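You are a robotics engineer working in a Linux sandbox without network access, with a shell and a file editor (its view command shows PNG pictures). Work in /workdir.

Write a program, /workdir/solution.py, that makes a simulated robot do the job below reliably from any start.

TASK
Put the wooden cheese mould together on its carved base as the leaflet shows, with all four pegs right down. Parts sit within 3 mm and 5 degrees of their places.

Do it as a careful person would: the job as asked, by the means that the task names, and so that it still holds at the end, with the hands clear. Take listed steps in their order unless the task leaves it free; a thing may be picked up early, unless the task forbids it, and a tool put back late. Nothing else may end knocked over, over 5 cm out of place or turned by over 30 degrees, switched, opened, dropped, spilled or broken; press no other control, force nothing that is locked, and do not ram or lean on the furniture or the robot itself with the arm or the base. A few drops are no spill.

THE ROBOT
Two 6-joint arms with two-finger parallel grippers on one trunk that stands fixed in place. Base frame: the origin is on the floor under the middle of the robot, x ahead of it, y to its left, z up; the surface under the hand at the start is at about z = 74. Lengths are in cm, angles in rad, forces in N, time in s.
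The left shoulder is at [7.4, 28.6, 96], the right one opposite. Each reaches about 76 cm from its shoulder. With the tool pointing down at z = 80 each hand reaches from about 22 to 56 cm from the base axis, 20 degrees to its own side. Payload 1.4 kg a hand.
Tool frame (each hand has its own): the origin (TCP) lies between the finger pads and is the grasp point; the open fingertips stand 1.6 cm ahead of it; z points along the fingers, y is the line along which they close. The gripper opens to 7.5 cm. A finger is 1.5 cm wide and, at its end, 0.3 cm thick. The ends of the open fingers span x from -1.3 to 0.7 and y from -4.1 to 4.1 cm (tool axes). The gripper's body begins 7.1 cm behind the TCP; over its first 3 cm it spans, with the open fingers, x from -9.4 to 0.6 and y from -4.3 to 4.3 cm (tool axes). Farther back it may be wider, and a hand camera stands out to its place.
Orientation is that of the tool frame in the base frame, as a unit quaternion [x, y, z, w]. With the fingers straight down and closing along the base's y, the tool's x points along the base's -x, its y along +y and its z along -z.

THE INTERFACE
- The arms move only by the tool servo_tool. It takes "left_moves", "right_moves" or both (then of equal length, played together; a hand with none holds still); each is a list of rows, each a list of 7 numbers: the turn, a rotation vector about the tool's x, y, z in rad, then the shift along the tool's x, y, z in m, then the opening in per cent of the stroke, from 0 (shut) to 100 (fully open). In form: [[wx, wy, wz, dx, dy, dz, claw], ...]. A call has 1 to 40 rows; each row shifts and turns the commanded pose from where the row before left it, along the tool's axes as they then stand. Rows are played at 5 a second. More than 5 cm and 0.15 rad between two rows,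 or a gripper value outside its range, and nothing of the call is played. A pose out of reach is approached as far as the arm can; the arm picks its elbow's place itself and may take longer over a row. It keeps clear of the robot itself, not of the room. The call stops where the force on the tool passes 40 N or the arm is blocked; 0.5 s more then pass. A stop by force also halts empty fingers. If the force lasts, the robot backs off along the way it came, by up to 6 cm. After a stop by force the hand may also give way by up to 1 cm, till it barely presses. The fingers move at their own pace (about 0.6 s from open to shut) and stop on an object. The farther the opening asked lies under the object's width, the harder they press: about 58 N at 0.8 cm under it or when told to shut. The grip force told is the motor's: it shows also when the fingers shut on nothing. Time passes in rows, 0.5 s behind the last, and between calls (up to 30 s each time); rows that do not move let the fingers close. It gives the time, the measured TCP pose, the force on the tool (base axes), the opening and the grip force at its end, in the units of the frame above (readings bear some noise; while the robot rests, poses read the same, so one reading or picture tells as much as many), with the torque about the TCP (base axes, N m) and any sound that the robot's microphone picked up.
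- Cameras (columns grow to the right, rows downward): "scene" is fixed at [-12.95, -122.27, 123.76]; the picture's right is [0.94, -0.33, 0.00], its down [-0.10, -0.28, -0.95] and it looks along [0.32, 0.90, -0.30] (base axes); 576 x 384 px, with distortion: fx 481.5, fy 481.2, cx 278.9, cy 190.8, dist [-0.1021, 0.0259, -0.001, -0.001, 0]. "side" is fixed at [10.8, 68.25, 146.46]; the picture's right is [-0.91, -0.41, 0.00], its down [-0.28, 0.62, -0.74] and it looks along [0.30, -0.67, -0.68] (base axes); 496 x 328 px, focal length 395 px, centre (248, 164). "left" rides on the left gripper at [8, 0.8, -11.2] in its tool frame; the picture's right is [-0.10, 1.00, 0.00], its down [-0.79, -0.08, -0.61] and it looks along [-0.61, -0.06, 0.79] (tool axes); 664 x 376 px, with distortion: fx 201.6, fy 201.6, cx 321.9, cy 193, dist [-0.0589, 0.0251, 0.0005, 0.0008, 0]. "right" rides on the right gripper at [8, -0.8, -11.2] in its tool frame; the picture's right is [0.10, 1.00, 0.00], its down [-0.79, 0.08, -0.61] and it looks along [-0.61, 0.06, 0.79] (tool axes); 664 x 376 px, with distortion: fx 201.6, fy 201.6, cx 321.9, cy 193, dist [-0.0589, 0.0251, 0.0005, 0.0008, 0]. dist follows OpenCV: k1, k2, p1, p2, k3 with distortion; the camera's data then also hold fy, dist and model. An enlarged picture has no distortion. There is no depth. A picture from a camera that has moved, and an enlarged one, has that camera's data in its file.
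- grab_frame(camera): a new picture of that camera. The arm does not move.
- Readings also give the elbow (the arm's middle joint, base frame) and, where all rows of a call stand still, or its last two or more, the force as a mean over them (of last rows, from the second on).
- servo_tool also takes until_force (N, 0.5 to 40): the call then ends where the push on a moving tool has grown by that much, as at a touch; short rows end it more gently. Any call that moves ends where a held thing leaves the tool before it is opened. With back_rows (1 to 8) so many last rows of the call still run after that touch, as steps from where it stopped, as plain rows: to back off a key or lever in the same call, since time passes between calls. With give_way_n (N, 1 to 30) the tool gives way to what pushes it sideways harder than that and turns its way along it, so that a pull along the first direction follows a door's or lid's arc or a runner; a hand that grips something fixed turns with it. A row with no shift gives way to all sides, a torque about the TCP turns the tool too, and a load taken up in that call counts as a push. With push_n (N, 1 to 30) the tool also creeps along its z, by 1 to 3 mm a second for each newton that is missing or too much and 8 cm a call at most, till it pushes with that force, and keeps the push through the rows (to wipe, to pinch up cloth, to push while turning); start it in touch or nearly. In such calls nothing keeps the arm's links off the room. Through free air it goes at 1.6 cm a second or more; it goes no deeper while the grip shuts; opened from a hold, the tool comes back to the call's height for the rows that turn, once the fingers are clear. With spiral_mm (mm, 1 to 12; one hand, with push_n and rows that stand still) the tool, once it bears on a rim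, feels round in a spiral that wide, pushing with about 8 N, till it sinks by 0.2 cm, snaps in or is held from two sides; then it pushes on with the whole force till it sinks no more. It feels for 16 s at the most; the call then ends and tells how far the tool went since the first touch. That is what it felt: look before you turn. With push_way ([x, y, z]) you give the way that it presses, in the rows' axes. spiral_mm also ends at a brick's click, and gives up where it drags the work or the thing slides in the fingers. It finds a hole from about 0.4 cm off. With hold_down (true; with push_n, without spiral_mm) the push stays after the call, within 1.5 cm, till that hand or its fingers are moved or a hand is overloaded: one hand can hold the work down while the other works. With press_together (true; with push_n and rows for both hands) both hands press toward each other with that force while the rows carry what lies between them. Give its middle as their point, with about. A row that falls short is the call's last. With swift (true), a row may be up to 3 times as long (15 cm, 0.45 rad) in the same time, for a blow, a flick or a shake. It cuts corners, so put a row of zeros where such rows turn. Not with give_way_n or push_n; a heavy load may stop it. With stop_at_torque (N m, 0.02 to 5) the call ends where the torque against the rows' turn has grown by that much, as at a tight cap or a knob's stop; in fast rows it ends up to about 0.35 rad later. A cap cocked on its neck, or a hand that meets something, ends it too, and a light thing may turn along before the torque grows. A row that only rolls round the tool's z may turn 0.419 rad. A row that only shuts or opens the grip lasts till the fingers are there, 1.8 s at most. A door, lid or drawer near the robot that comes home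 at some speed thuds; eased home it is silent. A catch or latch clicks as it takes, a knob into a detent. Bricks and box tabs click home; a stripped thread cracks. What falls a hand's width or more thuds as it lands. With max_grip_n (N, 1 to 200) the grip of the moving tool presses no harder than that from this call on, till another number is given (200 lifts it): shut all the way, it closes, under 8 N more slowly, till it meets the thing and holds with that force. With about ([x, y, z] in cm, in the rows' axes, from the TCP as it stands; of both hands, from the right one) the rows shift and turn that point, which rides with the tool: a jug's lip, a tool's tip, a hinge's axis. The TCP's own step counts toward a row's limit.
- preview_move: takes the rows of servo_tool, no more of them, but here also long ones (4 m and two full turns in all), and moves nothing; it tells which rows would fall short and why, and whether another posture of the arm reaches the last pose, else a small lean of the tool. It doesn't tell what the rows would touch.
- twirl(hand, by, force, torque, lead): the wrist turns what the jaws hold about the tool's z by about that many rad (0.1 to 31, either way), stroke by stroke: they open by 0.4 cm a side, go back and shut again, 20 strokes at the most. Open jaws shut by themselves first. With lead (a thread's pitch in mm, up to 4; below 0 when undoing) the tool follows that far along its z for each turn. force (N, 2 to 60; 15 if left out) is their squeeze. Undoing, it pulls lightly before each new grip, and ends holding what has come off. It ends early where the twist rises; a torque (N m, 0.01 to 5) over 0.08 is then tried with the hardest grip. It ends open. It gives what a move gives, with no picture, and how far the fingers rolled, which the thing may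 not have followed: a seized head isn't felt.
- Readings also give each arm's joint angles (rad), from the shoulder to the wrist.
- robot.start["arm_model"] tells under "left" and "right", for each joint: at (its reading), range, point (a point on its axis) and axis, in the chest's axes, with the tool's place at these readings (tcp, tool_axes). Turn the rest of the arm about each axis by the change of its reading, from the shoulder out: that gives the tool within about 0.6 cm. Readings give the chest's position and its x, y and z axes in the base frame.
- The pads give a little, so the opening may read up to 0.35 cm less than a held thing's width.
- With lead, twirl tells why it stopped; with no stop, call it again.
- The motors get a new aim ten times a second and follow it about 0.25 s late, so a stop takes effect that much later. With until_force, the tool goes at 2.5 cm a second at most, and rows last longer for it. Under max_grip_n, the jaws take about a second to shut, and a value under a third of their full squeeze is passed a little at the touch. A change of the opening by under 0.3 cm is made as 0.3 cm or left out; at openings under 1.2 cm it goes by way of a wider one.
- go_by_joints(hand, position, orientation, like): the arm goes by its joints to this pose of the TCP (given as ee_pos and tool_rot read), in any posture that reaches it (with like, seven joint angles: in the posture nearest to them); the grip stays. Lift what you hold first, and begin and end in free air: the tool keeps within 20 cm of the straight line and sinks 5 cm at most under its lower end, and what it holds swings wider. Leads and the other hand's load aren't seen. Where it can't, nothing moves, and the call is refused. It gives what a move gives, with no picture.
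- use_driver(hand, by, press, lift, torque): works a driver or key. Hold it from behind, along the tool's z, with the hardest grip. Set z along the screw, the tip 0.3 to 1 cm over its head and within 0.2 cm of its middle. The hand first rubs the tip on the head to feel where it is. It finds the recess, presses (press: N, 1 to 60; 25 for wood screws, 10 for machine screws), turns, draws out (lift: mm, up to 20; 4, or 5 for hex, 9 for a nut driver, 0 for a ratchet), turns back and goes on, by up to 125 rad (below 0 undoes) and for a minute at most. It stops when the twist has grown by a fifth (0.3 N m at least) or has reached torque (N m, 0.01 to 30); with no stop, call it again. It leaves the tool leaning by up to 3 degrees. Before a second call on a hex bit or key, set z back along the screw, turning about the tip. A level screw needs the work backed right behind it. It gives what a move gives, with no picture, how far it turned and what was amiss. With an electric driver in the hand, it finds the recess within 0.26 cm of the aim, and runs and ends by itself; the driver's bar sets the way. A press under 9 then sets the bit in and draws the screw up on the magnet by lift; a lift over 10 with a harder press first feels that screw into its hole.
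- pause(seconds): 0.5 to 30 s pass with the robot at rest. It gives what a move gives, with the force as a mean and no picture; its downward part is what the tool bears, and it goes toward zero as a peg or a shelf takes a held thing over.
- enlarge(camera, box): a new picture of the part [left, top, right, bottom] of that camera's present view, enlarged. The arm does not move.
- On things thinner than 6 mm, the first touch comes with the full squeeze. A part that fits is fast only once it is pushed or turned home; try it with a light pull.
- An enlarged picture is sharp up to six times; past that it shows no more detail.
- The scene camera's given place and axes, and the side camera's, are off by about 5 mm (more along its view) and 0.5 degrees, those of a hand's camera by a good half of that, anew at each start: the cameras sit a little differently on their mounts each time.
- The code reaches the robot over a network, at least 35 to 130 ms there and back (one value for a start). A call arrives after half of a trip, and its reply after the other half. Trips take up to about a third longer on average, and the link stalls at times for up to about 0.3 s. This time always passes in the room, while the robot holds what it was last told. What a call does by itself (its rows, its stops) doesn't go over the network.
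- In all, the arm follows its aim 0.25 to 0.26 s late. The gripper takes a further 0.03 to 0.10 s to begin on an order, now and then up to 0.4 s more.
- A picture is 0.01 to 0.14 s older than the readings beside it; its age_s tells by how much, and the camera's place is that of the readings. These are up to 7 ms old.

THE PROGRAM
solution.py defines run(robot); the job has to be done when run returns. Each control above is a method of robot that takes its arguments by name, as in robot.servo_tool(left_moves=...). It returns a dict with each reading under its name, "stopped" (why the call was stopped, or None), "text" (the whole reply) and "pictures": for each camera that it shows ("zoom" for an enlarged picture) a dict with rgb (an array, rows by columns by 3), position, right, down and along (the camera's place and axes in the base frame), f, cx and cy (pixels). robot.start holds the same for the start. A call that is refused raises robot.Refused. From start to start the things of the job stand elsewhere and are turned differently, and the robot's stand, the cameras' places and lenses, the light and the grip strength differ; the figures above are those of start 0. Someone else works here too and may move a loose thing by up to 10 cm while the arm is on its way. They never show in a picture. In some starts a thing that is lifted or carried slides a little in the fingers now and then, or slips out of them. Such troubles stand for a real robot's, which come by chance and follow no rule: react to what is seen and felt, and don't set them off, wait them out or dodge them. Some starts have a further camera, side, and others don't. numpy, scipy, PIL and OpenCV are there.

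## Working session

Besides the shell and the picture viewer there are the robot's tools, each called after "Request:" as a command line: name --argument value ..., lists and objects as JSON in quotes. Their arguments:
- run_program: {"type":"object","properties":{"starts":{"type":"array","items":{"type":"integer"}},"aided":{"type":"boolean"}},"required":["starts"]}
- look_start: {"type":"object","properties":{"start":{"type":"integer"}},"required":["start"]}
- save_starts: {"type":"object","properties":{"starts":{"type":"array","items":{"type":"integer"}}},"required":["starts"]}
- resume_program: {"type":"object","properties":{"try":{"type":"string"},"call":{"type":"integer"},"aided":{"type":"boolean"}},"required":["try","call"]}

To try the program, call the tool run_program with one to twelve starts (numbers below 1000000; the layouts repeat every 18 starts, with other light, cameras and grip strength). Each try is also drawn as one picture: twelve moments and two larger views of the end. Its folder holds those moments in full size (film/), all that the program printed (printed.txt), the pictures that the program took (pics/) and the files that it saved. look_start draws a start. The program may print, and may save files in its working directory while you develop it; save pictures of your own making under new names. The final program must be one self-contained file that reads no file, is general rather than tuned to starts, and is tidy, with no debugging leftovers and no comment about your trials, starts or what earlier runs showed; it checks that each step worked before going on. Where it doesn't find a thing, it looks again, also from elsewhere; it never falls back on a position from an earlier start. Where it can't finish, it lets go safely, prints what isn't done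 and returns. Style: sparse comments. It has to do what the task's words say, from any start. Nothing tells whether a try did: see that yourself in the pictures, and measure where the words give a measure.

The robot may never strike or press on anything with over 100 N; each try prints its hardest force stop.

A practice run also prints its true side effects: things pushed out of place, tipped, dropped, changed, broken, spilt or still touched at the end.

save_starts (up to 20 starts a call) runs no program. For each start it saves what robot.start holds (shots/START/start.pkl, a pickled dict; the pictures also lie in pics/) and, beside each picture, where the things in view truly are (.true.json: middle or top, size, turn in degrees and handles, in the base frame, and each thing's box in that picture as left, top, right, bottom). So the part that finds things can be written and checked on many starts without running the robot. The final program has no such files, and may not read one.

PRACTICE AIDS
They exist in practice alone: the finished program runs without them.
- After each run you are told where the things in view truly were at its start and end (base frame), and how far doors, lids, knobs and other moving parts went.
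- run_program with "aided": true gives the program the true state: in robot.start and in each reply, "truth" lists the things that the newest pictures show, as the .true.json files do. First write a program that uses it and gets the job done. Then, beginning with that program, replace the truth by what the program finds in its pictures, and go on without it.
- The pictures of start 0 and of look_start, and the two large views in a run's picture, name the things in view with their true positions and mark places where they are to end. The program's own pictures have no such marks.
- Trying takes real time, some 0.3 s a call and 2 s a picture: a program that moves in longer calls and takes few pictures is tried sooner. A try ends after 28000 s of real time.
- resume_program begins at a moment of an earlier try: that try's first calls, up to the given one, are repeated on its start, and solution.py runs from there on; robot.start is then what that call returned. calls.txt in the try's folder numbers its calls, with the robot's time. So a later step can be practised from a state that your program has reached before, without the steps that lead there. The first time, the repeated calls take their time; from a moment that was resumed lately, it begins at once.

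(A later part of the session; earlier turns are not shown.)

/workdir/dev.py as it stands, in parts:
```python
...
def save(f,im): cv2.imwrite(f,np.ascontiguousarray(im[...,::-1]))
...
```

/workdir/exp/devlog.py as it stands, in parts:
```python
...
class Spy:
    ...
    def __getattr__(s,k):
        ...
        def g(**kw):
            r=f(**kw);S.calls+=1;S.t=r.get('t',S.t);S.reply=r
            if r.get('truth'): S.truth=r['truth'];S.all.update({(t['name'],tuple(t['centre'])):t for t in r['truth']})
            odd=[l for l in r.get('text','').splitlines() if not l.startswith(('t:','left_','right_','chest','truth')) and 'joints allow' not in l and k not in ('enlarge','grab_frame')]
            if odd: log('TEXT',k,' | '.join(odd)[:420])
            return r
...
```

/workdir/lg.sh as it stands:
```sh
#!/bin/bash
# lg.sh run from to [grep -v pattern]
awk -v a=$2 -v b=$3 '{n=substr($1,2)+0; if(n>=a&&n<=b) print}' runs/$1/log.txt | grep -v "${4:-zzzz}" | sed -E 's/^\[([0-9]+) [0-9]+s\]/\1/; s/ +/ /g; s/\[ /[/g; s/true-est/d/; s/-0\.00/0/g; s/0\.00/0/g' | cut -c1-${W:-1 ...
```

Request:
run_program --starts '[180,181,182,183,184,185,186,187,188,189]' --aided true

```text
start 180: the program crashed; ended at 553 s after 312 calls; force stops 0; side effects: none; picture: runs/051_start180/film.png
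truly, at the start (base frame, cm): carved mould base middle [41.7, -7.4, 75.0], turned 173.0 degrees; tenon wall middle [23.1, 23.0, 77.0], turned -56.0 degrees; slotted wall middle [44.5, 29.7, 77.0], turned 178.0 degrees; tenon wall middle [30.8, -44.8, 77.0], turned -21.0 degrees; slotted wall middle [33.1, -26.1, 77.0], turned -121.0 degrees; mould peg middle [21.9, -0.7, 78.0], turned -89.0 degrees; mould peg middle [22.0, -4.7, 78.0], turned -89.0 degrees; mould peg middle [22.1, -8.7, 78.0], turned -89.0 degrees; mould peg middle [22.1, -12.7, 78.0], turned -89.0 degrees; peg block middle [22.0, -6.7, 75.6], turned -89.0 degrees; leaflet middle [67.3, -5.7, 87.3], turned -92.0 degrees
truly, at the end (base frame, cm): carved mould base middle [41.6, -7.8, 75.0], turned 174.0 degrees; tenon wall middle [42.3, -2.0, 78.4], turned 174.0 degrees; slotted wall middle [35.9, -7.1, 78.4], turned 174.0 degrees; tenon wall middle [41.1, -13.6, 78.4], turned -6.0 degrees; slotted wall middle [47.5, -8.5, 78.4], turned -6.0 degrees; mould peg middle [22.0, -0.6, 78.0], turned -88.0 degrees; mould peg middle [22.1, -4.6, 78.0], turned -88.0 degrees; mould peg middle [22.3, -8.6, 78.0], turned -88.0 degrees; mould peg middle [17.3, -9.8, 74.7], turned 147.0 degrees; peg block middle [22.2, -6.6, 75.6], turned -88.0 degrees; leaflet middle [67.3, -5.7, 87.3], turned -92.0 degrees
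ight hand
Traceback (most recent call last):
  File "solution.py", line 1981, in play
    try: _play(self,qs,**o)
         ~~~~~^^^^^^^^^^^^^
  File "solution.py", line 615, in play
    raise Trouble(f'a {part.name} slipped out of the {self.name} hand')
<run_path>.Trouble: a peg slipped out of the right hand

During handling of the above exception, another exception occurred:

Traceback (most recent call last):
  File "solution.py", line 2016, in run
    undone=job.work()
  File "solution.py", line 1822, in work
    return [f'a {part.name} is not right in its place' for part in self.build()]
                                                                   ~~~~~~~~~~^^
  File "solution.py", line 1792, in build
    self.fill(open_shapes[0], self.free_seats(open_shapes[0]))
    ~~~~~~~~~^^^^^^^^^^^^^^^^^^^^^^^^^^^^^^^^^^^^^^^^^^^^^^^^^
  File "solution.py", line 1671, in fill
    self.move(part, SEATS[shape][k], *best[part, k])
    ~~~~~~~~~^^^^^^^^^^^^^^^^^^^^^^^^^^^^^^^^^^^^^^^
  File "solution.py", line 1878, in g
    r=f(self,*a,**k)
  File "solution.py", line 1685, in move
    self.put(arm)
    ~~~~~~~~^^^^^
  File "solution.py", line 1642, in put
    {TENON: self.put_tenon, SLOTTED: self.put_slotted, PEG: self.put_peg}[arm.held.shape](arm)
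    ~~~~~~~~~~~~~~~~~~~~~~~~~~~~~~~~~~~~~~~~~~~~~~~~~~~~~~~~~~~~~~~~~~~~~~~~~~~~~~~~~~~~~^^^^^
  File "solution.py", line 1878, in g
    r=f(self,*a,**k)
  File "solution.py", line 1589, in put_peg
    self.go(arm, goal(GAUGE_X, WALL_H + 3.5))
    ~~~~~~~^^^^^^^^^^^^^^^^^^^^^^^^^^^^^^^^^^
  File "solution.py", line 909, in go
    self.travel(arm, goal)
    ~~~~~~~~~~~^^^^^^^^^^^
  File "solution.py", line 897, in travel
    arm.follow([arm.angles(T) for T in path])
    ~~~~~~~~~~^^^^^^^^^^^^^^^^^^^^^^^^^^^^^^^
  File "solution.py", line 637, in follow
    self.play([*(qs + leads), *[qs[-1] + lead] * 2, qs[-1]])
    ~~~~~~~~~^^^^^^^^^^^^^^^^^^^^^^^^^^^^^^^^^^^^^^^^^^^^^^^
  File "solution.py", line 1982, in play
    finally: pickle.dump((S.calls,self.name,fr,q0,c0,np.array(qs),self.q.copy(),st,S.reply[self.name+'_force'],self.held and self.held.name),PLAYS);PLAYS.flush()
                                                                                   ~~~~~~~^^^^^^^^^^^^^^^^^^^^
KeyError: 'right_force'

start 181: the program crashed; ended at 154 s after 81 calls; force stops 0; side effects: none; picture: runs/051_start181/film.png
truly, at the start (base frame, cm): carved mould base middle [55.3, 11.1, 75.0], turned -59.0 degrees; tenon wall middle [35.4, 30.2, 77.0], turned -74.0 degrees; slotted wall middle [54.9, 43.1, 77.0], turned -102.0 degrees; tenon wall middle [37.2, -33.4, 77.0], turned 85.0 degrees; slotted wall middle [42.6, -11.5, 77.0], turned 75.0 degrees; mould peg middle [33.3, 11.3, 78.0], turned -69.0 degrees; mould peg middle [34.7, 7.6, 78.0], turned -69.0 degrees; mould peg middle [36.2, 3.9, 78.0], turned -69.0 degrees; mould peg middle [37.6, 0.2, 78.0], turned -69.0 degrees; peg block middle [35.5, 5.7, 75.6], turned -69.0 degrees
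truly, at the end (base frame, cm): carved mould base middle [46.6, 10.6, 75.0], turned -72.0 degrees; tenon wall middle [40.9, 31.6, 74.8], turned -74.0 degrees; slotted wall middle [54.9, 43.1, 77.0], turned -102.0 degrees; tenon wall middle [37.2, -33.4, 77.0], turned 85.0 degrees; slotted wall middle [42.6, -11.5, 77.0], turned 75.0 degrees; mould peg middle [33.3, 11.3, 78.0], turned -69.0 degrees; mould peg middle [34.7, 7.6, 78.0], turned -69.0 degrees; mould peg middle [36.2, 3.9, 78.0], turned -69.0 degrees; mould peg middle [37.6, 0.2, 78.0], turned -69.0 degrees; peg block middle [35.5, 5.7, 75.6], turned -69.0 degrees
not where it was
Traceback (most recent call last):
  File "solution.py", line 1981, in play
    try: _play(self,qs,**o)
         ~~~~~^^^^^^^^^^^^^
  File "solution.py", line 615, in play
    raise Trouble(f'a {part.name} slipped out of the {self.name} hand')
<run_path>.Trouble: a tenon wall slipped out of the left hand

During handling of the above exception, another exception occurred:

Traceback (most recent call last):
  File "solution.py", line 2016, in run
    undone=job.work()
  File "solution.py", line 1822, in work
    return [f'a {part.name} is not right in its place' for part in self.build()]
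                                                                   ~~~~~~~~~~^^
  File "solution.py", line 1792, in build
    self.fill(open_shapes[0], self.free_seats(open_shapes[0]))
    ~~~~~~~~~^^^^^^^^^^^^^^^^^^^^^^^^^^^^^^^^^^^^^^^^^^^^^^^^^
  File "solution.py", line 1671, in fill
    self.move(part, SEATS[shape][k], *best[part, k])
    ~~~~~~~~~^^^^^^^^^^^^^^^^^^^^^^^^^^^^^^^^^^^^^^^
  File "solution.py", line 1878, in g
    r=f(self,*a,**k)
  File "solution.py", line 1685, in move
    self.put(arm)
    ~~~~~~~~^^^^^
  File "solution.py", line 1642, in put
    {TENON: self.put_tenon, SLOTTED: self.put_slotted, PEG: self.put_peg}[arm.held.shape](arm)
    ~~~~~~~~~~~~~~~~~~~~~~~~~~~~~~~~~~~~~~~~~~~~~~~~~~~~~~~~~~~~~~~~~~~~~~~~~~~~~~~~~~~~~^^^^^
  File "solution.py", line 1878, in g
    r=f(self,*a,**k)
  File "solution.py", line 1409, in put_tenon
    self.go(arm, goal(inward, 4.8, 0))
    ~~~~~~~^^^^^^^^^^^^^^^^^^^^^^^^^^^
  File "solution.py", line 909, in go
    self.travel(arm, goal)
    ~~~~~~~~~~~^^^^^^^^^^^
  File "solution.py", line 897, in travel
    arm.follow([arm.angles(T) for T in path])
    ~~~~~~~~~~^^^^^^^^^^^^^^^^^^^^^^^^^^^^^^^
  File "solution.py", line 637, in follow
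    self.play([*(qs + leads), *[qs[-1] + lead] * 2, qs[-1]])
    ~~~~~~~~~^^^^^^^^^^^^^^^^^^^^^^^^^^^^^^^^^^^^^^^^^^^^^^^
  File "solution.py", line 1982, in play
    finally: pickle.dump((S.calls,self.name,fr,q0,c0,np.array(qs),self.q.copy(),st,S.reply[self.name+'_force'],self.held and self.held.name),PLAYS);PLAYS.flush()
                                                                                   ~~~~~~~^^^^^^^^^^^^^^^^^^^^
KeyError: 'left_force'

start 182: the program crashed; ended at 264 s after 154 calls; force stops 0; side effects: none; picture: runs/051_start182/film.png
truly, at the start (base frame, cm): carved mould base middle [57.3, 6.7, 75.0], turned 6.0 degrees; tenon wall middle [47.2, 29.8, 77.0], turned 80.0 degrees; slotted wall middle [61.6, 24.1, 77.0], turned 67.0 degrees; tenon wall middle [37.6, -24.1, 77.0], turned 103.0 degrees; slotted wall middle [51.0, -22.3, 77.0], turned 100.0 degrees; mould peg middle [36.5, 19.1, 78.0], turned -88.0 degrees; mould peg middle [36.7, 15.1, 78.0], turned -88.0 degrees; mould peg middle [36.8, 11.1, 78.0], turned -88.0 degrees; mould peg middle [36.9, 7.1, 78.0], turned -88.0 degrees; peg block middle [36.7, 13.1, 75.6], turned -88.0 degrees
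truly, at the end (base frame, cm): carved mould base middle [49.8, 3.2, 75.0], turned 55.0 degrees; tenon wall middle [45.0, 6.5, 78.4], turned -125.0 degrees; slotted wall middle [55.8, 13.2, 76.7], turned 55.0 degrees; tenon wall middle [54.5, -0.2, 78.4], turned -125.0 degrees; slotted wall middle [51.0, -22.3, 77.0], turned 100.0 degrees; mould peg middle [36.5, 19.1, 78.0], turned -88.0 degrees; mould peg middle [36.7, 15.1, 78.0], turned -88.0 degrees; mould peg middle [36.8, 11.1, 78.0], turned -88.0 degrees; mould peg middle [36.9, 7.1, 78.0], turned -88.0 degrees; peg block middle [36.7, 13.1, 75.6], turned -88.0 degrees; leaflet middle [82.4, -5.4, 87.3], turned -86.0 degrees
Traceback (most recent call last):
  File "solution.py", line 1981, in play
    try: _play(self,qs,**o)
         ~~~~~^^^^^^^^^^^^^
  File "solution.py", line 615, in play
    raise Trouble(f'a {part.name} slipped out of the {self.name} hand')
<run_path>.Trouble: a slotted wall slipped out of the left hand

During handling of the above exception, another exception occurred:

Traceback (most recent call last):
  File "solution.py", line 2016, in run
    undone=job.work()
  File "solution.py", line 1822, in work
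    return [f'a {part.name} is not right in its place' for part in self.build()]
                                                                   ~~~~~~~~~~^^
  File "solution.py", line 1792, in build
    self.fill(open_shapes[0], self.free_seats(open_shapes[0]))
    ~~~~~~~~~^^^^^^^^^^^^^^^^^^^^^^^^^^^^^^^^^^^^^^^^^^^^^^^^^
  File "solution.py", line 1671, in fill
    self.move(part, SEATS[shape][k], *best[part, k])
    ~~~~~~~~~^^^^^^^^^^^^^^^^^^^^^^^^^^^^^^^^^^^^^^^
  File "solution.py", line 1878, in g
    r=f(self,*a,**k)
  File "solution.py", line 1685, in move
    self.put(arm)
    ~~~~~~~~^^^^^
  File "solution.py", line 1642, in put
    {TENON: self.put_tenon, SLOTTED: self.put_slotted, PEG: self.put_peg}[arm.held.shape](arm)
    ~~~~~~~~~~~~~~~~~~~~~~~~~~~~~~~~~~~~~~~~~~~~~~~~~~~~~~~~~~~~~~~~~~~~~~~~~~~~~~~~~~~~~^^^^^
  File "solution.py", line 1878, in g
    r=f(self,*a,**k)
  File "solution.py", line 1471, in put_slotted
    self.go(arm, goal(1.8, 5.8))
    ~~~~~~~^^^^^^^^^^^^^^^^^^^^^
  File "solution.py", line 909, in go
    self.travel(arm, goal)
    ~~~~~~~~~~~^^^^^^^^^^^
  File "solution.py", line 897, in travel
    arm.follow([arm.angles(T) for T in path])
    ~~~~~~~~~~^^^^^^^^^^^^^^^^^^^^^^^^^^^^^^^
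  File "solution.py", line 637, in follow
    self.play([*(qs + leads), *[qs[-1] + lead] * 2, qs[-1]])
    ~~~~~~~~~^^^^^^^^^^^^^^^^^^^^^^^^^^^^^^^^^^^^^^^^^^^^^^^
  File "solution.py", line 1982, in play
    finally: pickle.dump((S.calls,self.name,fr,q0,c0,np.array(qs),self.q.copy(),st,S.reply[self.name+'_force'],self.held and self.held.name),PLAYS);PLAYS.flush()
                                                                                   ~~~~~~~^^^^^^^^^^^^^^^^^^^^
KeyError: 'left_force'

start 183: the program crashed; ended at 88 s after 52 calls; force stops 0; side effects: none; picture: runs/051_start183/film.png
truly, at the start (base frame, cm): carved mould base middle [44.2, -3.0, 75.0], turned 127.0 degrees; tenon wall middle [19.0, 22.0, 77.0], turned -92.0 degrees; slotted wall middle [26.9, 25.9, 77.0], turned 29.0 degrees; tenon wall middle [24.4, -29.3, 77.0], turned -89.0 degrees; slotted wall middle [42.1, -29.3, 77.0], turned 70.0 degrees; mould peg middle [22.8, -3.6, 78.0], turned -92.0 degrees; mould peg middle [22.7, -7.6, 78.0], turned -92.0 degrees; mould peg middle [22.6, -11.6, 78.0], turned -92.0 degrees; mould peg middle [22.5, -15.6, 78.0], turned -92.0 degrees; peg block middle [22.6, -9.6, 75.6], turned -92.0 degrees; leaflet middle [72.4, -15.8, 87.3], turned -93.0 degrees
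truly, at the end (base frame, cm): carved mould base middle [44.2, -3.0, 75.0], turned 127.0 degrees; tenon wall middle [33.9, 11.4, 75.6], turned -81.0 degrees; slotted wall middle [26.7, 26.1, 77.0], turned 29.0 degrees; tenon wall middle [24.4, -29.3, 77.0], turned -89.0 degrees; slotted wall middle [42.1, -29.3, 77.0], turned 70.0 degrees; mould peg middle [22.8, -3.6, 78.0], turned -92.0 degrees; mould peg middle [22.7, -7.6, 78.0], turned -92.0 degrees; mould peg middle [22.6, -11.6, 78.0], turned -92.0 degrees; mould peg middle [22.5, -15.6, 78.0], turned -92.0 degrees; peg block middle [22.6, -9.6, 75.6], turned -92.0 degrees; leaflet middle [72.4, -15.8, 87.3], turned -93.0 degrees
Traceback (most recent call last):
  File "solution.py", line 1981, in play
    try: _play(self,qs,**o)
         ~~~~~^^^^^^^^^^^^^
  File "solution.py", line 615, in play
    raise Trouble(f'a {part.name} slipped out of the {self.name} hand')
<run_path>.Trouble: a tenon wall slipped out of the left hand

During handling of the above exception, another exception occurred:

Traceback (most recent call last):
  File "solution.py", line 2016, in run
    undone=job.work()
  File "solution.py", line 1822, in work
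    return [f'a {part.name} is not right in its place' for part in self.build()]
                                                                   ~~~~~~~~~~^^
  File "solution.py", line 1792, in build
    self.fill(open_shapes[0], self.free_seats(open_shapes[0]))
    ~~~~~~~~~^^^^^^^^^^^^^^^^^^^^^^^^^^^^^^^^^^^^^^^^^^^^^^^^^
  File "solution.py", line 1671, in fill
    self.move(part, SEATS[shape][k], *best[part, k])
    ~~~~~~~~~^^^^^^^^^^^^^^^^^^^^^^^^^^^^^^^^^^^^^^^
  File "solution.py", line 1878, in g
    r=f(self,*a,**k)
  File "solution.py", line 1685, in move
    self.put(arm)
    ~~~~~~~~^^^^^
  File "solution.py", line 1642, in put
    {TENON: self.put_tenon, SLOTTED: self.put_slotted, PEG: self.put_peg}[arm.held.shape](arm)
    ~~~~~~~~~~~~~~~~~~~~~~~~~~~~~~~~~~~~~~~~~~~~~~~~~~~~~~~~~~~~~~~~~~~~~~~~~~~~~~~~~~~~~^^^^^
  File "solution.py", line 1878, in g
    r=f(self,*a,**k)
  File "solution.py", line 1409, in put_tenon
    self.go(arm, goal(inward, 4.8, 0))
    ~~~~~~~^^^^^^^^^^^^^^^^^^^^^^^^^^^
  File "solution.py", line 909, in go
    self.travel(arm, goal)
    ~~~~~~~~~~~^^^^^^^^^^^
  File "solution.py", line 897, in travel
    arm.follow([arm.angles(T) for T in path])
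    ~~~~~~~~~~^^^^^^^^^^^^^^^^^^^^^^^^^^^^^^^
  File "solution.py", line 637, in follow
    self.play([*(qs + leads), *[qs[-1] + lead] * 2, qs[-1]])
    ~~~~~~~~~^^^^^^^^^^^^^^^^^^^^^^^^^^^^^^^^^^^^^^^^^^^^^^^
  File "solution.py", line 1982, in play
    finally: pickle.dump((S.calls,self.name,fr,q0,c0,np.array(qs),self.q.copy(),st,S.reply[self.name+'_force'],self.held and self.held.name),PLAYS);PLAYS.flush()
                                                                                   ~~~~~~~^^^^^^^^^^^^^^^^^^^^
KeyError: 'left_force'

start 184: the program ran to its end; ended at 512 s after 270 calls; force stops 0; side effects: none; picture: runs/051_start184/film.png
truly, at the start (base frame, cm): carved mould base middle [58.2, 0.9, 75.0], turned -105.0 degrees; tenon wall middle [43.9, 23.8, 77.0], turned 172.0 degrees; slotted wall middle [61.8, 24.4, 77.0], turned 132.0 degrees; tenon wall middle [44.6, -36.7, 77.0], turned 102.0 degrees; slotted wall middle [51.7, -27.2, 77.0], turned -167.0 degrees; mould peg middle [41.4, 0.4, 78.0], turned -110.0 degrees; mould peg middle [40.0, -3.4, 78.0], turned -110.0 degrees; mould peg middle [38.7, -7.2, 78.0], turned -110.0 degrees; mould peg middle [37.4, -10.9, 78.0], turned -110.0 degrees; peg block middle [39.4, -5.3, 75.6], turned -110.0 degrees
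truly, at the end (base frame, cm): carved mould base middle [51.8, -4.8, 75.0], turned -104.0 degrees; tenon wall middle [54.2, -2.4, 76.8], turned 76.0 degrees; slotted wall middle [61.8, 24.4, 77.0], turned 132.0 degrees; tenon wall middle [44.6, -36.7, 77.0], turned 102.0 degrees; slotted wall middle [51.7, -27.2, 77.0], turned -167.0 degrees; mould peg middle [41.4, 0.4, 78.0], turned -110.0 degrees; mould peg middle [40.0, -3.4, 78.0], turned -110.0 degrees; mould peg middle [38.7, -7.2, 78.0], turned -110.0 degrees; mould peg middle [37.4, -10.9, 78.0], turned -110.0 degrees
Starting over from what is there: a tenon wall slipped out of the left hand
Starting over from what is there: not found: base, tenon wall
Starting over from what is there: not found: base, tenon wall
['not found: base, tenon wall', '2 x tenon wall not put in', '2 x slotted wall not put in', '4 x peg not put in'] [] 267 p6.75 p7.23 p7.43 p8.43 s16.88 s25.13 t33.12 t5.25

start 185: the program crashed; ended at 293 s after 180 calls; force stops 0; side effects: none; picture: runs/051_start185/film.png
truly, at the start (base frame, cm): carved mould base middle [51.1, -12.7, 75.0], turned 90.0 degrees; tenon wall middle [30.9, 13.5, 77.0], turned 45.0 degrees; slotted wall middle [45.2, 16.9, 77.0], turned -149.0 degrees; tenon wall middle [50.0, -28.6, 77.0], turned 1.0 degrees; slotted wall middle [49.0, -36.4, 77.0], turned 64.0 degrees; mould peg middle [26.2, -10.3, 78.0], turned -74.0 degrees; mould peg middle [27.2, -14.1, 78.0], turned -74.0 degrees; mould peg middle [28.3, -18.0, 78.0], turned -74.0 degrees; mould peg middle [29.4, -21.8, 78.0], turned -74.0 degrees; peg block middle [27.8, -16.0, 75.6], turned -74.0 degrees
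truly, at the end (base frame, cm): carved mould base middle [51.1, -12.7, 75.0], turned 90.0 degrees; tenon wall middle [45.2, -12.8, 78.4], turned 90.0 degrees; slotted wall middle [46.5, 10.7, 77.0], turned -118.0 degrees; tenon wall middle [56.8, -12.8, 78.4], turned 90.0 degrees; slotted wall middle [49.0, -36.4, 77.0], turned 64.0 degrees; mould peg middle [26.2, -10.3, 78.0], turned -74.0 degrees; mould peg middle [27.2, -14.1, 78.0], turned -74.0 degrees; mould peg middle [28.3, -18.0, 78.0], turned -74.0 degrees; mould peg middle [29.4, -21.8, 78.0], turned -74.0 degrees; leaflet middle [72.9, 1.2, 87.3], turned -91.0 degrees; peg block middle [27.8, -16.0, 75.6], turned -74.0 degrees
ped out of the left hand
Traceback (most recent call last):
  File "solution.py", line 1981, in play
    try: _play(self,qs,**o)
         ~~~~~^^^^^^^^^^^^^
  File "solution.py", line 615, in play
    raise Trouble(f'a {part.name} slipped out of the {self.name} hand')
<run_path>.Trouble: a slotted wall slipped out of the left hand

During handling of the above exception, another exception occurred:

Traceback (most recent call last):
  File "solution.py", line 2016, in run
    undone=job.work()
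  File "solution.py", line 1822, in work
    return [f'a {part.name} is not right in its place' for part in self.build()]
                                                                   ~~~~~~~~~~^^
  File "solution.py", line 1792, in build
    self.fill(open_shapes[0], self.free_seats(open_shapes[0]))
    ~~~~~~~~~^^^^^^^^^^^^^^^^^^^^^^^^^^^^^^^^^^^^^^^^^^^^^^^^^
  File "solution.py", line 1671, in fill
    self.move(part, SEATS[shape][k], *best[part, k])
    ~~~~~~~~~^^^^^^^^^^^^^^^^^^^^^^^^^^^^^^^^^^^^^^^
  File "solution.py", line 1878, in g
    r=f(self,*a,**k)
  File "solution.py", line 1685, in move
    self.put(arm)
    ~~~~~~~~^^^^^
  File "solution.py", line 1642, in put
    {TENON: self.put_tenon, SLOTTED: self.put_slotted, PEG: self.put_peg}[arm.held.shape](arm)
    ~~~~~~~~~~~~~~~~~~~~~~~~~~~~~~~~~~~~~~~~~~~~~~~~~~~~~~~~~~~~~~~~~~~~~~~~~~~~~~~~~~~~~^^^^^
  File "solution.py", line 1878, in g
    r=f(self,*a,**k)
  File "solution.py", line 1471, in put_slotted
    self.go(arm, goal(1.8, 5.8))
    ~~~~~~~^^^^^^^^^^^^^^^^^^^^^
  File "solution.py", line 909, in go
    self.travel(arm, goal)
    ~~~~~~~~~~~^^^^^^^^^^^
  File "solution.py", line 897, in travel
    arm.follow([arm.angles(T) for T in path])
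    ~~~~~~~~~~^^^^^^^^^^^^^^^^^^^^^^^^^^^^^^^
  File "solution.py", line 637, in follow
    self.play([*(qs + leads), *[qs[-1] + lead] * 2, qs[-1]])
    ~~~~~~~~~^^^^^^^^^^^^^^^^^^^^^^^^^^^^^^^^^^^^^^^^^^^^^^^
  File "solution.py", line 1982, in play
    finally: pickle.dump((S.calls,self.name,fr,q0,c0,np.array(qs),self.q.copy(),st,S.reply[self.name+'_force'],self.held and self.held.name),PLAYS);PLAYS.flush()
                                                                                   ~~~~~~~^^^^^^^^^^^^^^^^^^^^
KeyError: 'left_force'

start 186: the program crashed; ended at 378 s after 237 calls; force stops 0; side effects: none; picture: runs/051_start186/film.png
truly, at the start (base frame, cm): carved mould base middle [51.8, 0.1, 75.0], turned 165.0 degrees; tenon wall middle [47.5, 23.2, 77.0], turned -1.0 degrees; slotted wall middle [46.0, 33.8, 77.0], turned 90.0 degrees; tenon wall middle [43.9, -25.5, 77.0], turned -145.0 degrees; slotted wall middle [52.4, -41.0, 77.0], turned -135.0 degrees; mould peg middle [30.0, -5.7, 78.0], turned -84.0 degrees; mould peg middle [30.5, -9.7, 78.0], turned -84.0 degrees; mould peg middle [30.9, -13.7, 78.0], turned -84.0 degrees; mould peg middle [31.3, -17.6, 78.0], turned -84.0 degrees; peg block middle [30.7, -11.7, 75.6], turned -84.0 degrees
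truly, at the end (base frame, cm): carved mould base middle [47.9, -1.8, 75.0], turned 144.0 degrees; tenon wall middle [51.4, 2.8, 78.4], turned -36.0 degrees; slotted wall middle [43.3, 1.7, 78.4], turned 144.0 degrees; tenon wall middle [44.5, -6.5, 78.4], turned 143.0 degrees; slotted wall middle [52.6, -5.3, 78.4], turned -36.0 degrees; mould peg middle [35.1, -4.7, 75.5], turned -42.0 degrees; mould peg middle [30.6, -9.6, 78.0], turned -85.0 degrees; mould peg middle [31.0, -13.6, 78.0], turned -85.0 degrees; mould peg middle [31.4, -17.6, 78.0], turned -85.0 degrees; peg block middle [30.8, -11.6, 75.6], turned -85.0 degrees; leaflet middle [79.3, -12.5, 87.3], turned -86.0 degrees
Traceback (most recent call last):
  File "solution.py", line 1981, in play
    try: _play(self,qs,**o)
         ~~~~~^^^^^^^^^^^^^
  File "solution.py", line 615, in play
    raise Trouble(f'a {part.name} slipped out of the {self.name} hand')
<run_path>.Trouble: a peg slipped out of the right hand

During handling of the above exception, another exception occurred:

Traceback (most recent call last):
  File "solution.py", line 2016, in run
    undone=job.work()
  File "solution.py", line 1822, in work
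    return [f'a {part.name} is not right in its place' for part in self.build()]
                                                                   ~~~~~~~~~~^^
  File "solution.py", line 1792, in build
    self.fill(open_shapes[0], self.free_seats(open_shapes[0]))
    ~~~~~~~~~^^^^^^^^^^^^^^^^^^^^^^^^^^^^^^^^^^^^^^^^^^^^^^^^^
  File "solution.py", line 1671, in fill
    self.move(part, SEATS[shape][k], *best[part, k])
    ~~~~~~~~~^^^^^^^^^^^^^^^^^^^^^^^^^^^^^^^^^^^^^^^
  File "solution.py", line 1878, in g
    r=f(self,*a,**k)
  File "solution.py", line 1685, in move
    self.put(arm)
    ~~~~~~~~^^^^^
  File "solution.py", line 1642, in put
    {TENON: self.put_tenon, SLOTTED: self.put_slotted, PEG: self.put_peg}[arm.held.shape](arm)
    ~~~~~~~~~~~~~~~~~~~~~~~~~~~~~~~~~~~~~~~~~~~~~~~~~~~~~~~~~~~~~~~~~~~~~~~~~~~~~~~~~~~~~^^^^^
  File "solution.py", line 1878, in g
    r=f(self,*a,**k)
  File "solution.py", line 1589, in put_peg
    self.go(arm, goal(GAUGE_X, WALL_H + 3.5))
    ~~~~~~~^^^^^^^^^^^^^^^^^^^^^^^^^^^^^^^^^^
  File "solution.py", line 909, in go
    self.travel(arm, goal)
    ~~~~~~~~~~~^^^^^^^^^^^
  File "solution.py", line 897, in travel
    arm.follow([arm.angles(T) for T in path])
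    ~~~~~~~~~~^^^^^^^^^^^^^^^^^^^^^^^^^^^^^^^
  File "solution.py", line 637, in follow
    self.play([*(qs + leads), *[qs[-1] + lead] * 2, qs[-1]])
    ~~~~~~~~~^^^^^^^^^^^^^^^^^^^^^^^^^^^^^^^^^^^^^^^^^^^^^^^
  File "solution.py", line 1982, in play
    finally: pickle.dump((S.calls,self.name,fr,q0,c0,np.array(qs),self.q.copy(),st,S.reply[self.name+'_force'],self.held and self.held.name),PLAYS);PLAYS.flush()
                                                                                   ~~~~~~~^^^^^^^^^^^^^^^^^^^^
KeyError: 'right_force'

start 187: the program crashed; ended at 157 s after 90 calls; force stops 0; side effects: none; picture: runs/051_start187/film.png
truly, at the start (base frame, cm): carved mould base middle [46.7, 3.7, 75.0], turned -170.0 degrees; tenon wall middle [32.6, 25.5, 77.0], turned -100.0 degrees; slotted wall middle [48.6, 30.5, 77.0], turned 163.0 degrees; tenon wall middle [31.7, -22.4, 77.0], turned -24.0 degrees; slotted wall middle [53.0, -20.8, 77.0], turned -142.0 degrees; mould peg middle [28.7, 9.8, 78.0], turned -94.0 degrees; mould peg middle [28.4, 5.8, 78.0], turned -94.0 degrees; mould peg middle [28.1, 1.9, 78.0], turned -94.0 degrees; mould peg middle [27.8, -2.1, 78.0], turned -94.0 degrees; peg block middle [28.3, 3.9, 75.6], turned -94.0 degrees
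truly, at the end (base frame, cm): carved mould base middle [46.7, 3.7, 75.0], turned -170.0 degrees; tenon wall middle [36.0, 21.1, 74.8], turned -107.0 degrees; slotted wall middle [48.6, 30.5, 77.0], turned 163.0 degrees; tenon wall middle [47.7, -2.0, 78.4], turned 11.0 degrees; slotted wall middle [53.0, -20.8, 77.0], turned -142.0 degrees; mould peg middle [28.7, 9.8, 78.0], turned -94.0 degrees; mould peg middle [28.4, 5.8, 78.0], turned -94.0 degrees; mould peg middle [28.1, 1.9, 78.0], turned -94.0 degrees; mould peg middle [27.8, -2.1, 78.0], turned -94.0 degrees; peg block middle [28.3, 3.9, 75.6], turned -94.0 degrees; leaflet middle [78.2, -5.0, 87.3], turned -93.0 degrees
Traceback (most recent call last):
  File "solution.py", line 1981, in play
    try: _play(self,qs,**o)
         ~~~~~^^^^^^^^^^^^^
  File "solution.py", line 615, in play
    raise Trouble(f'a {part.name} slipped out of the {self.name} hand')
<run_path>.Trouble: a tenon wall slipped out of the left hand

During handling of the above exception, another exception occurred:

Traceback (most recent call last):
  File "solution.py", line 2016, in run
    undone=job.work()
  File "solution.py", line 1822, in work
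    return [f'a {part.name} is not right in its place' for part in self.build()]
                                                                   ~~~~~~~~~~^^
  File "solution.py", line 1792, in build
    self.fill(open_shapes[0], self.free_seats(open_shapes[0]))
    ~~~~~~~~~^^^^^^^^^^^^^^^^^^^^^^^^^^^^^^^^^^^^^^^^^^^^^^^^^
  File "solution.py", line 1671, in fill
    self.move(part, SEATS[shape][k], *best[part, k])
    ~~~~~~~~~^^^^^^^^^^^^^^^^^^^^^^^^^^^^^^^^^^^^^^^
  File "solution.py", line 1878, in g
    r=f(self,*a,**k)
  File "solution.py", line 1685, in move
    self.put(arm)
    ~~~~~~~~^^^^^
  File "solution.py", line 1642, in put
    {TENON: self.put_tenon, SLOTTED: self.put_slotted, PEG: self.put_peg}[arm.held.shape](arm)
    ~~~~~~~~~~~~~~~~~~~~~~~~~~~~~~~~~~~~~~~~~~~~~~~~~~~~~~~~~~~~~~~~~~~~~~~~~~~~~~~~~~~~~^^^^^
  File "solution.py", line 1878, in g
    r=f(self,*a,**k)
  File "solution.py", line 1409, in put_tenon
    self.go(arm, goal(inward, 4.8, 0))
    ~~~~~~~^^^^^^^^^^^^^^^^^^^^^^^^^^^
  File "solution.py", line 909, in go
    self.travel(arm, goal)
    ~~~~~~~~~~~^^^^^^^^^^^
  File "solution.py", line 897, in travel
    arm.follow([arm.angles(T) for T in path])
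    ~~~~~~~~~~^^^^^^^^^^^^^^^^^^^^^^^^^^^^^^^
  File "solution.py", line 637, in follow
    self.play([*(qs + leads), *[qs[-1] + lead] * 2, qs[-1]])
    ~~~~~~~~~^^^^^^^^^^^^^^^^^^^^^^^^^^^^^^^^^^^^^^^^^^^^^^^
  File "solution.py", line 1982, in play
    finally: pickle.dump((S.calls,self.name,fr,q0,c0,np.array(qs),self.q.copy(),st,S.reply[self.name+'_force'],self.held and self.held.name),PLAYS);PLAYS.flush()
                                                                                   ~~~~~~~^^^^^^^^^^^^^^^^^^^^
KeyError: 'left_force'

start 188: the program crashed; ended at 442 s after 266 calls; force stops 0; side effects: none; picture: runs/051_start188/film.png
truly, at the start (base frame, cm): carved mould base middle [37.5, 7.3, 75.0], turned -174.0 degrees; tenon wall middle [29.8, 34.5, 77.0], turned 104.0 degrees; slotted wall middle [23.0, 28.7, 77.0], turned -177.0 degrees; tenon wall middle [35.1, -12.0, 77.0], turned -2.0 degrees; slotted wall middle [27.0, -24.9, 77.0], turned 43.0 degrees; mould peg middle [18.8, 5.6, 78.0], turned -78.0 degrees; mould peg middle [19.6, 1.7, 78.0], turned -78.0 degrees; mould peg middle [20.5, -2.2, 78.0], turned -78.0 degrees; mould peg middle [21.4, -6.2, 78.0], turned -78.0 degrees; peg block middle [20.1, -0.3, 75.6], turned -78.0 degrees; leaflet middle [64.1, 1.9, 87.3], turned -86.0 degrees
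truly, at the end (base frame, cm): carved mould base middle [37.5, 7.1, 75.0], turned -174.0 degrees; tenon wall middle [36.9, 12.9, 78.4], turned -174.0 degrees; slotted wall middle [43.3, 7.8, 78.4], turned -174.0 degrees; tenon wall middle [38.2, 1.4, 78.4], turned 6.0 degrees; slotted wall middle [31.8, 6.5, 78.4], turned -174.0 degrees; mould peg middle [18.9, 5.6, 78.0], turned -81.0 degrees; mould peg middle [19.6, 1.6, 78.0], turned -78.0 degrees; mould peg middle [20.5, -2.3, 78.0], turned -78.0 degrees; mould peg middle [21.4, -6.2, 78.0], turned -78.0 degrees; peg block middle [20.1, -0.4, 75.6], turned -78.0 degrees
re it was
Traceback (most recent call last):
  File "solution.py", line 1981, in play
    try: _play(self,qs,**o)
         ~~~~~^^^^^^^^^^^^^
  File "solution.py", line 615, in play
    raise Trouble(f'a {part.name} slipped out of the {self.name} hand')
<run_path>.Trouble: a peg slipped out of the right hand

During handling of the above exception, another exception occurred:

Traceback (most recent call last):
  File "solution.py", line 2016, in run
    undone=job.work()
  File "solution.py", line 1822, in work
    return [f'a {part.name} is not right in its place' for part in self.build()]
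                                                                   ~~~~~~~~~~^^
  File "solution.py", line 1792, in build
    self.fill(open_shapes[0], self.free_seats(open_shapes[0]))
    ~~~~~~~~~^^^^^^^^^^^^^^^^^^^^^^^^^^^^^^^^^^^^^^^^^^^^^^^^^
  File "solution.py", line 1671, in fill
    self.move(part, SEATS[shape][k], *best[part, k])
    ~~~~~~~~~^^^^^^^^^^^^^^^^^^^^^^^^^^^^^^^^^^^^^^^
  File "solution.py", line 1878, in g
    r=f(self,*a,**k)
  File "solution.py", line 1685, in move
    self.put(arm)
    ~~~~~~~~^^^^^
  File "solution.py", line 1642, in put
    {TENON: self.put_tenon, SLOTTED: self.put_slotted, PEG: self.put_peg}[arm.held.shape](arm)
    ~~~~~~~~~~~~~~~~~~~~~~~~~~~~~~~~~~~~~~~~~~~~~~~~~~~~~~~~~~~~~~~~~~~~~~~~~~~~~~~~~~~~~^^^^^
  File "solution.py", line 1878, in g
    r=f(self,*a,**k)
  File "solution.py", line 1589, in put_peg
    self.go(arm, goal(GAUGE_X, WALL_H + 3.5))
    ~~~~~~~^^^^^^^^^^^^^^^^^^^^^^^^^^^^^^^^^^
  File "solution.py", line 909, in go
    self.travel(arm, goal)
    ~~~~~~~~~~~^^^^^^^^^^^
  File "solution.py", line 897, in travel
    arm.follow([arm.angles(T) for T in path])
    ~~~~~~~~~~^^^^^^^^^^^^^^^^^^^^^^^^^^^^^^^
  File "solution.py", line 637, in follow
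    self.play([*(qs + leads), *[qs[-1] + lead] * 2, qs[-1]])
    ~~~~~~~~~^^^^^^^^^^^^^^^^^^^^^^^^^^^^^^^^^^^^^^^^^^^^^^^
  File "solution.py", line 1982, in play
    finally: pickle.dump((S.calls,self.name,fr,q0,c0,np.array(qs),self.q.copy(),st,S.reply[self.name+'_force'],self.held and self.held.name),PLAYS);PLAYS.flush()
                                                                                   ~~~~~~~^^^^^^^^^^^^^^^^^^^^
KeyError: 'right_force'

start 189: the program crashed; ended at 296 s after 171 calls; force stops 0; side effects: none; picture: runs/051_start189/film.png
truly, at the start (base frame, cm): carved mould base middle [56.8, 7.4, 75.0], turned 16.0 degrees; tenon wall middle [40.4, 35.2, 77.0], turned -72.0 degrees; slotted wall middle [62.1, 35.8, 77.0], turned 48.0 degrees; tenon wall middle [40.4, -18.4, 77.0], turned 96.0 degrees; slotted wall middle [52.7, -17.7, 77.0], turned 19.0 degrees; mould peg middle [37.9, 18.9, 78.0], turned -89.0 degrees; mould peg middle [38.0, 14.9, 78.0], turned -89.0 degrees; mould peg middle [38.1, 10.9, 78.0], turned -89.0 degrees; mould peg middle [38.2, 6.9, 78.0], turned -89.0 degrees; peg block middle [38.0, 12.9, 75.6], turned -89.0 degrees
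truly, at the end (base frame, cm): carved mould base middle [51.0, 3.6, 75.0], turned 65.0 degrees; tenon wall middle [45.7, 6.1, 78.4], turned 66.0 degrees; slotted wall middle [62.1, 35.8, 77.0], turned 48.0 degrees; tenon wall middle [56.1, 1.0, 78.4], turned 65.0 degrees; slotted wall middle [45.7, -9.0, 77.0], turned 74.0 degrees; mould peg middle [37.9, 18.9, 78.0], turned -89.0 degrees; mould peg middle [38.0, 14.9, 78.0], turned -89.0 degrees; mould peg middle [38.1, 10.9, 78.0], turned -89.0 degrees; mould peg middle [38.2, 6.9, 78.0], turned -89.0 degrees; peg block middle [38.0, 12.9, 75.6], turned -89.0 degrees
Traceback (most recent call last):
  File "solution.py", line 1981, in play
    try: _play(self,qs,**o)
         ~~~~~^^^^^^^^^^^^^
  File "solution.py", line 615, in play
    raise Trouble(f'a {part.name} slipped out of the {self.name} hand')
<run_path>.Trouble: a slotted wall slipped out of the right hand

During handling of the above exception, another exception occurred:

Traceback (most recent call last):
  File "solution.py", line 2016, in run
    undone=job.work()
  File "solution.py", line 1822, in work
    return [f'a {part.name} is not right in its place' for part in self.build()]
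                                                                   ~~~~~~~~~~^^
  File "solution.py", line 1792, in build
    self.fill(open_shapes[0], self.free_seats(open_shapes[0]))
    ~~~~~~~~~^^^^^^^^^^^^^^^^^^^^^^^^^^^^^^^^^^^^^^^^^^^^^^^^^
  File "solution.py", line 1671, in fill
    self.move(part, SEATS[shape][k], *best[part, k])
    ~~~~~~~~~^^^^^^^^^^^^^^^^^^^^^^^^^^^^^^^^^^^^^^^
  File "solution.py", line 1878, in g
    r=f(self,*a,**k)
  File "solution.py", line 1685, in move
    self.put(arm)
    ~~~~~~~~^^^^^
  File "solution.py", line 1642, in put
    {TENON: self.put_tenon, SLOTTED: self.put_slotted, PEG: self.put_peg}[arm.held.shape](arm)
    ~~~~~~~~~~~~~~~~~~~~~~~~~~~~~~~~~~~~~~~~~~~~~~~~~~~~~~~~~~~~~~~~~~~~~~~~~~~~~~~~~~~~~^^^^^
  File "solution.py", line 1878, in g
    r=f(self,*a,**k)
  File "solution.py", line 1471, in put_slotted
    self.go(arm, goal(1.8, 5.8))
    ~~~~~~~^^^^^^^^^^^^^^^^^^^^^
  File "solution.py", line 909, in go
    self.travel(arm, goal)
    ~~~~~~~~~~~^^^^^^^^^^^
  File "solution.py", line 897, in travel
    arm.follow([arm.angles(T) for T in path])
    ~~~~~~~~~~^^^^^^^^^^^^^^^^^^^^^^^^^^^^^^^
  File "solution.py", line 637, in follow
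    self.play([*(qs + leads), *[qs[-1] + lead] * 2, qs[-1]])
    ~~~~~~~~~^^^^^^^^^^^^^^^^^^^^^^^^^^^^^^^^^^^^^^^^^^^^^^^
  File "solution.py", line 1982, in play
    finally: pickle.dump((S.calls,self.name,fr,q0,c0,np.array(qs),self.q.copy(),st,S.reply[self.name+'_force'],self.held and self.held.name),PLAYS);PLAYS.flush()
                                                                                   ~~~~~~~^^^^^^^^^^^^^^^^^^^^
KeyError: 'right_force'
```

```bash
cd /workdir && sed -i "s/S.t=r.get('t',S.t);S.reply=r/S.t=r.get('t',S.t);S.reply=r if 'left_force' in r else getattr(S,'reply',None)/" exp/devlog.py && for s in 180 181 182 183 185 186 187 188 189; do grep -E "DROP|TROUBLE" runs/051_start$s/log.txt | cut -c1-80 | tr '\n' ';'; grep LANDED runs/051_start$s/log.txt | awk '$(NF-2)+0>1' | cut -c1-100; echo; done; W=130 ./lg.sh 051_start184 55 100 | grep -v "settle\|slide" | head -50
python3 - <<'E'
from PIL import Image
ims=[Image.open(f'/workdir/runs/051_start{s}/film.png').crop((20,600,620,1000)).resize((540,360)) for s in (180,182,183,184,186,189)]
M=Image.new('RGB',(1620,720))
for k,im in enumerate(ims): M.paste(im,(k%3*540,k//3*360))
M.save('/tmp/m.png')
E
```

```text
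[94 162s] TROUBLE a tenon wall slipped out of the right hand;[308 550s] DROP peg row 4 of 22;[312 553s] TROUBLE a peg slipped out of the right hand;[312 553s]    LANDED mould peg [17.3, -9.8, 74.7] tilt 84 yaw 147.0

[28 54s] TROUBLE the base is not where it was;[77 149s] DROP tenon wall row 6 of 22;[81 154s] TROUBLE a tenon wall slipped out of the left hand;[81 154s]    LANDED tenon wall [40.9, 31.6, 74.8] tilt 90 yaw -74.0

[150 259s] DROP slotted wall row 10 of 15;[154 264s] TROUBLE a slotted wall slipped out of the left hand;[154 264s]    LANDED slotted wall [55.8, 13.2, 76.7] tilt 45 yaw 55.0

[48 81s] DROP tenon wall row 15 of 26;[52 88s] TROUBLE a tenon wall slipped out of the left hand;[52 88s]    LANDED tenon wall [33.9, 11.4, 75.6] tilt 87 yaw -81.0

[133 212s] TROUBLE a slotted wall slipped out of the left hand;[176 287s] DROP slotted wall row 14 of 27;[180 293s] TROUBLE a slotted wall slipped out of the left hand;
[233 373s] DROP peg row 8 of 24;[237 378s] TROUBLE a peg slipped out of the right hand;[237 378s]    LANDED mould peg [35.1, -4.7, 75.5] tilt 68 yaw -42.0

[86 151s] DROP tenon wall row 12 of 27;[90 156s] TROUBLE a tenon wall slipped out of the left hand;[90 156s]    LANDED tenon wall [36.0, 21.1, 74.8] tilt 90 yaw -107.0

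[224 366s] TROUBLE the peg block is not where it was;[262 438s] DROP peg row 4 of 40;[266 442s] TROUBLE a peg slipped out of the right hand;[266 442s]    LANDED mould peg [18.9, 5.6, 78.0] tilt 4 yaw -81.0

[167 289s] DROP slotted wall row 16 of 20;[171 296s] TROUBLE a slotted wall slipped out of the right hand;
56 >> search
57 identify [54.00 -5.00 75.43]
58 try peg block 0.36 [58.00 -1.50 73.61]
58 try base 0.57 [54.00 -4.50 82.55]
58 try tenon wall 0.29 [56.00 -2.00 -101.54]
58 try tenon wall lying 0.25 [60.44 -5.10 -101.54]
58 try slotted wall 0.40 [56.00 -2.00 -100.48]
58 try slotted wall lying 0.43 [60.49 -4.26 -85.48]
58 identify [41.00 -6.00 75.60]
59 try peg block 0.94 [41.00 -6.00 73.61]
59 try tenon wall 0.29 [40.50 -5.50 -101.54]
59 try tenon wall lying 0.20 [44.34 -7.48 -109.04]
59 try slotted wall 0.46 [40 -5.00 -107.98]
59 try slotted wall lying 0.44 [44.35 -8.43 -107.98]
59 look left peg block 0.94 [40.86 -4.99 73.63] err [0.21] [1.85 -3.56] f 601 
59 identify [32.00 -10 77.00]
60 try tenon wall 0.39 [32.00 -7.50 -86.54]
60 try tenon wall lying 0.42 [32.49 -6.32 -86.54]
60 try tenon wall lying 0.43 [32.99 -13.32 -86.54]
60 try slotted wall 0.44 [31.00 -6.00 -92.98]
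60 try slotted wall 0.36 [32.00 -13.00 -85.48]
60 try slotted wall lying 0.47 [32.49 -6.26 -85.48]
60 try slotted wall lying 0.49 [32.99 -13.26 -85.48]
60 identify [31.00 -2.00 77.00]
61 try tenon wall 0.05 [31.00 -6.00 -94.04]
61 try tenon wall 0 [29.50 2.00 -101.54]
61 try tenon wall lying 0.27 [32.49 -5.82 -86.54]
61 try tenon wall lying 0.30 [31.99 2.18 -86.54]
61 try slotted wall 0.46 [31.00 -6.00 -92.98]
61 try slotted wall 0.43 [31.50 1.50 -85.48]
61 try slotted wall lying 0.33 [32.49 -4.26 -85.48]
65 >> search
66 identify [53.00 -6.00 75.43]
67 try base 0.62 [52.50 -5.50 75.05]
67 try tenon wall 0.24 [55.00 -3.00 -101.54]
67 try tenon wall lying 0.35 [58.94 -3.10 -101.54]
67 try slotted wall 0.24 [55.00 -3.00 -100.48]
67 try slotted wall lying 0.20 [58.71 -4.29 -115.48]
67 identify [45.00 -38.00 77.00]
68 try tenon wall 0.96 [45.00 -37.50 -79.04]
68 try slotted wall 0.49 [44.50 -37.00 -77.98]
68 look right tenon wall 0.96 [44.38 -36.99 -78.94] err [0.06] [2.23 -2.28] f 721 
68 identify [56.00 -1.00 74.80]
69 try base 0.18 [56.50 -2.50 -14.95]
69 try tenon wall 0.14 [54.00 -3.00 77.09]
69 try tenon wall lying 0.41 [52.58 -0.83 77.09]
69 try slotted wall 0.27 [54.50 -2.50 -100.48]
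69 try slotted wall lying 0.21 [58.45 -3.05 -100.48]
69 identify [52.00 -28.00 77.00]
70 try tenon wall 0.44 [51.50 -27.50 -80.41]
```

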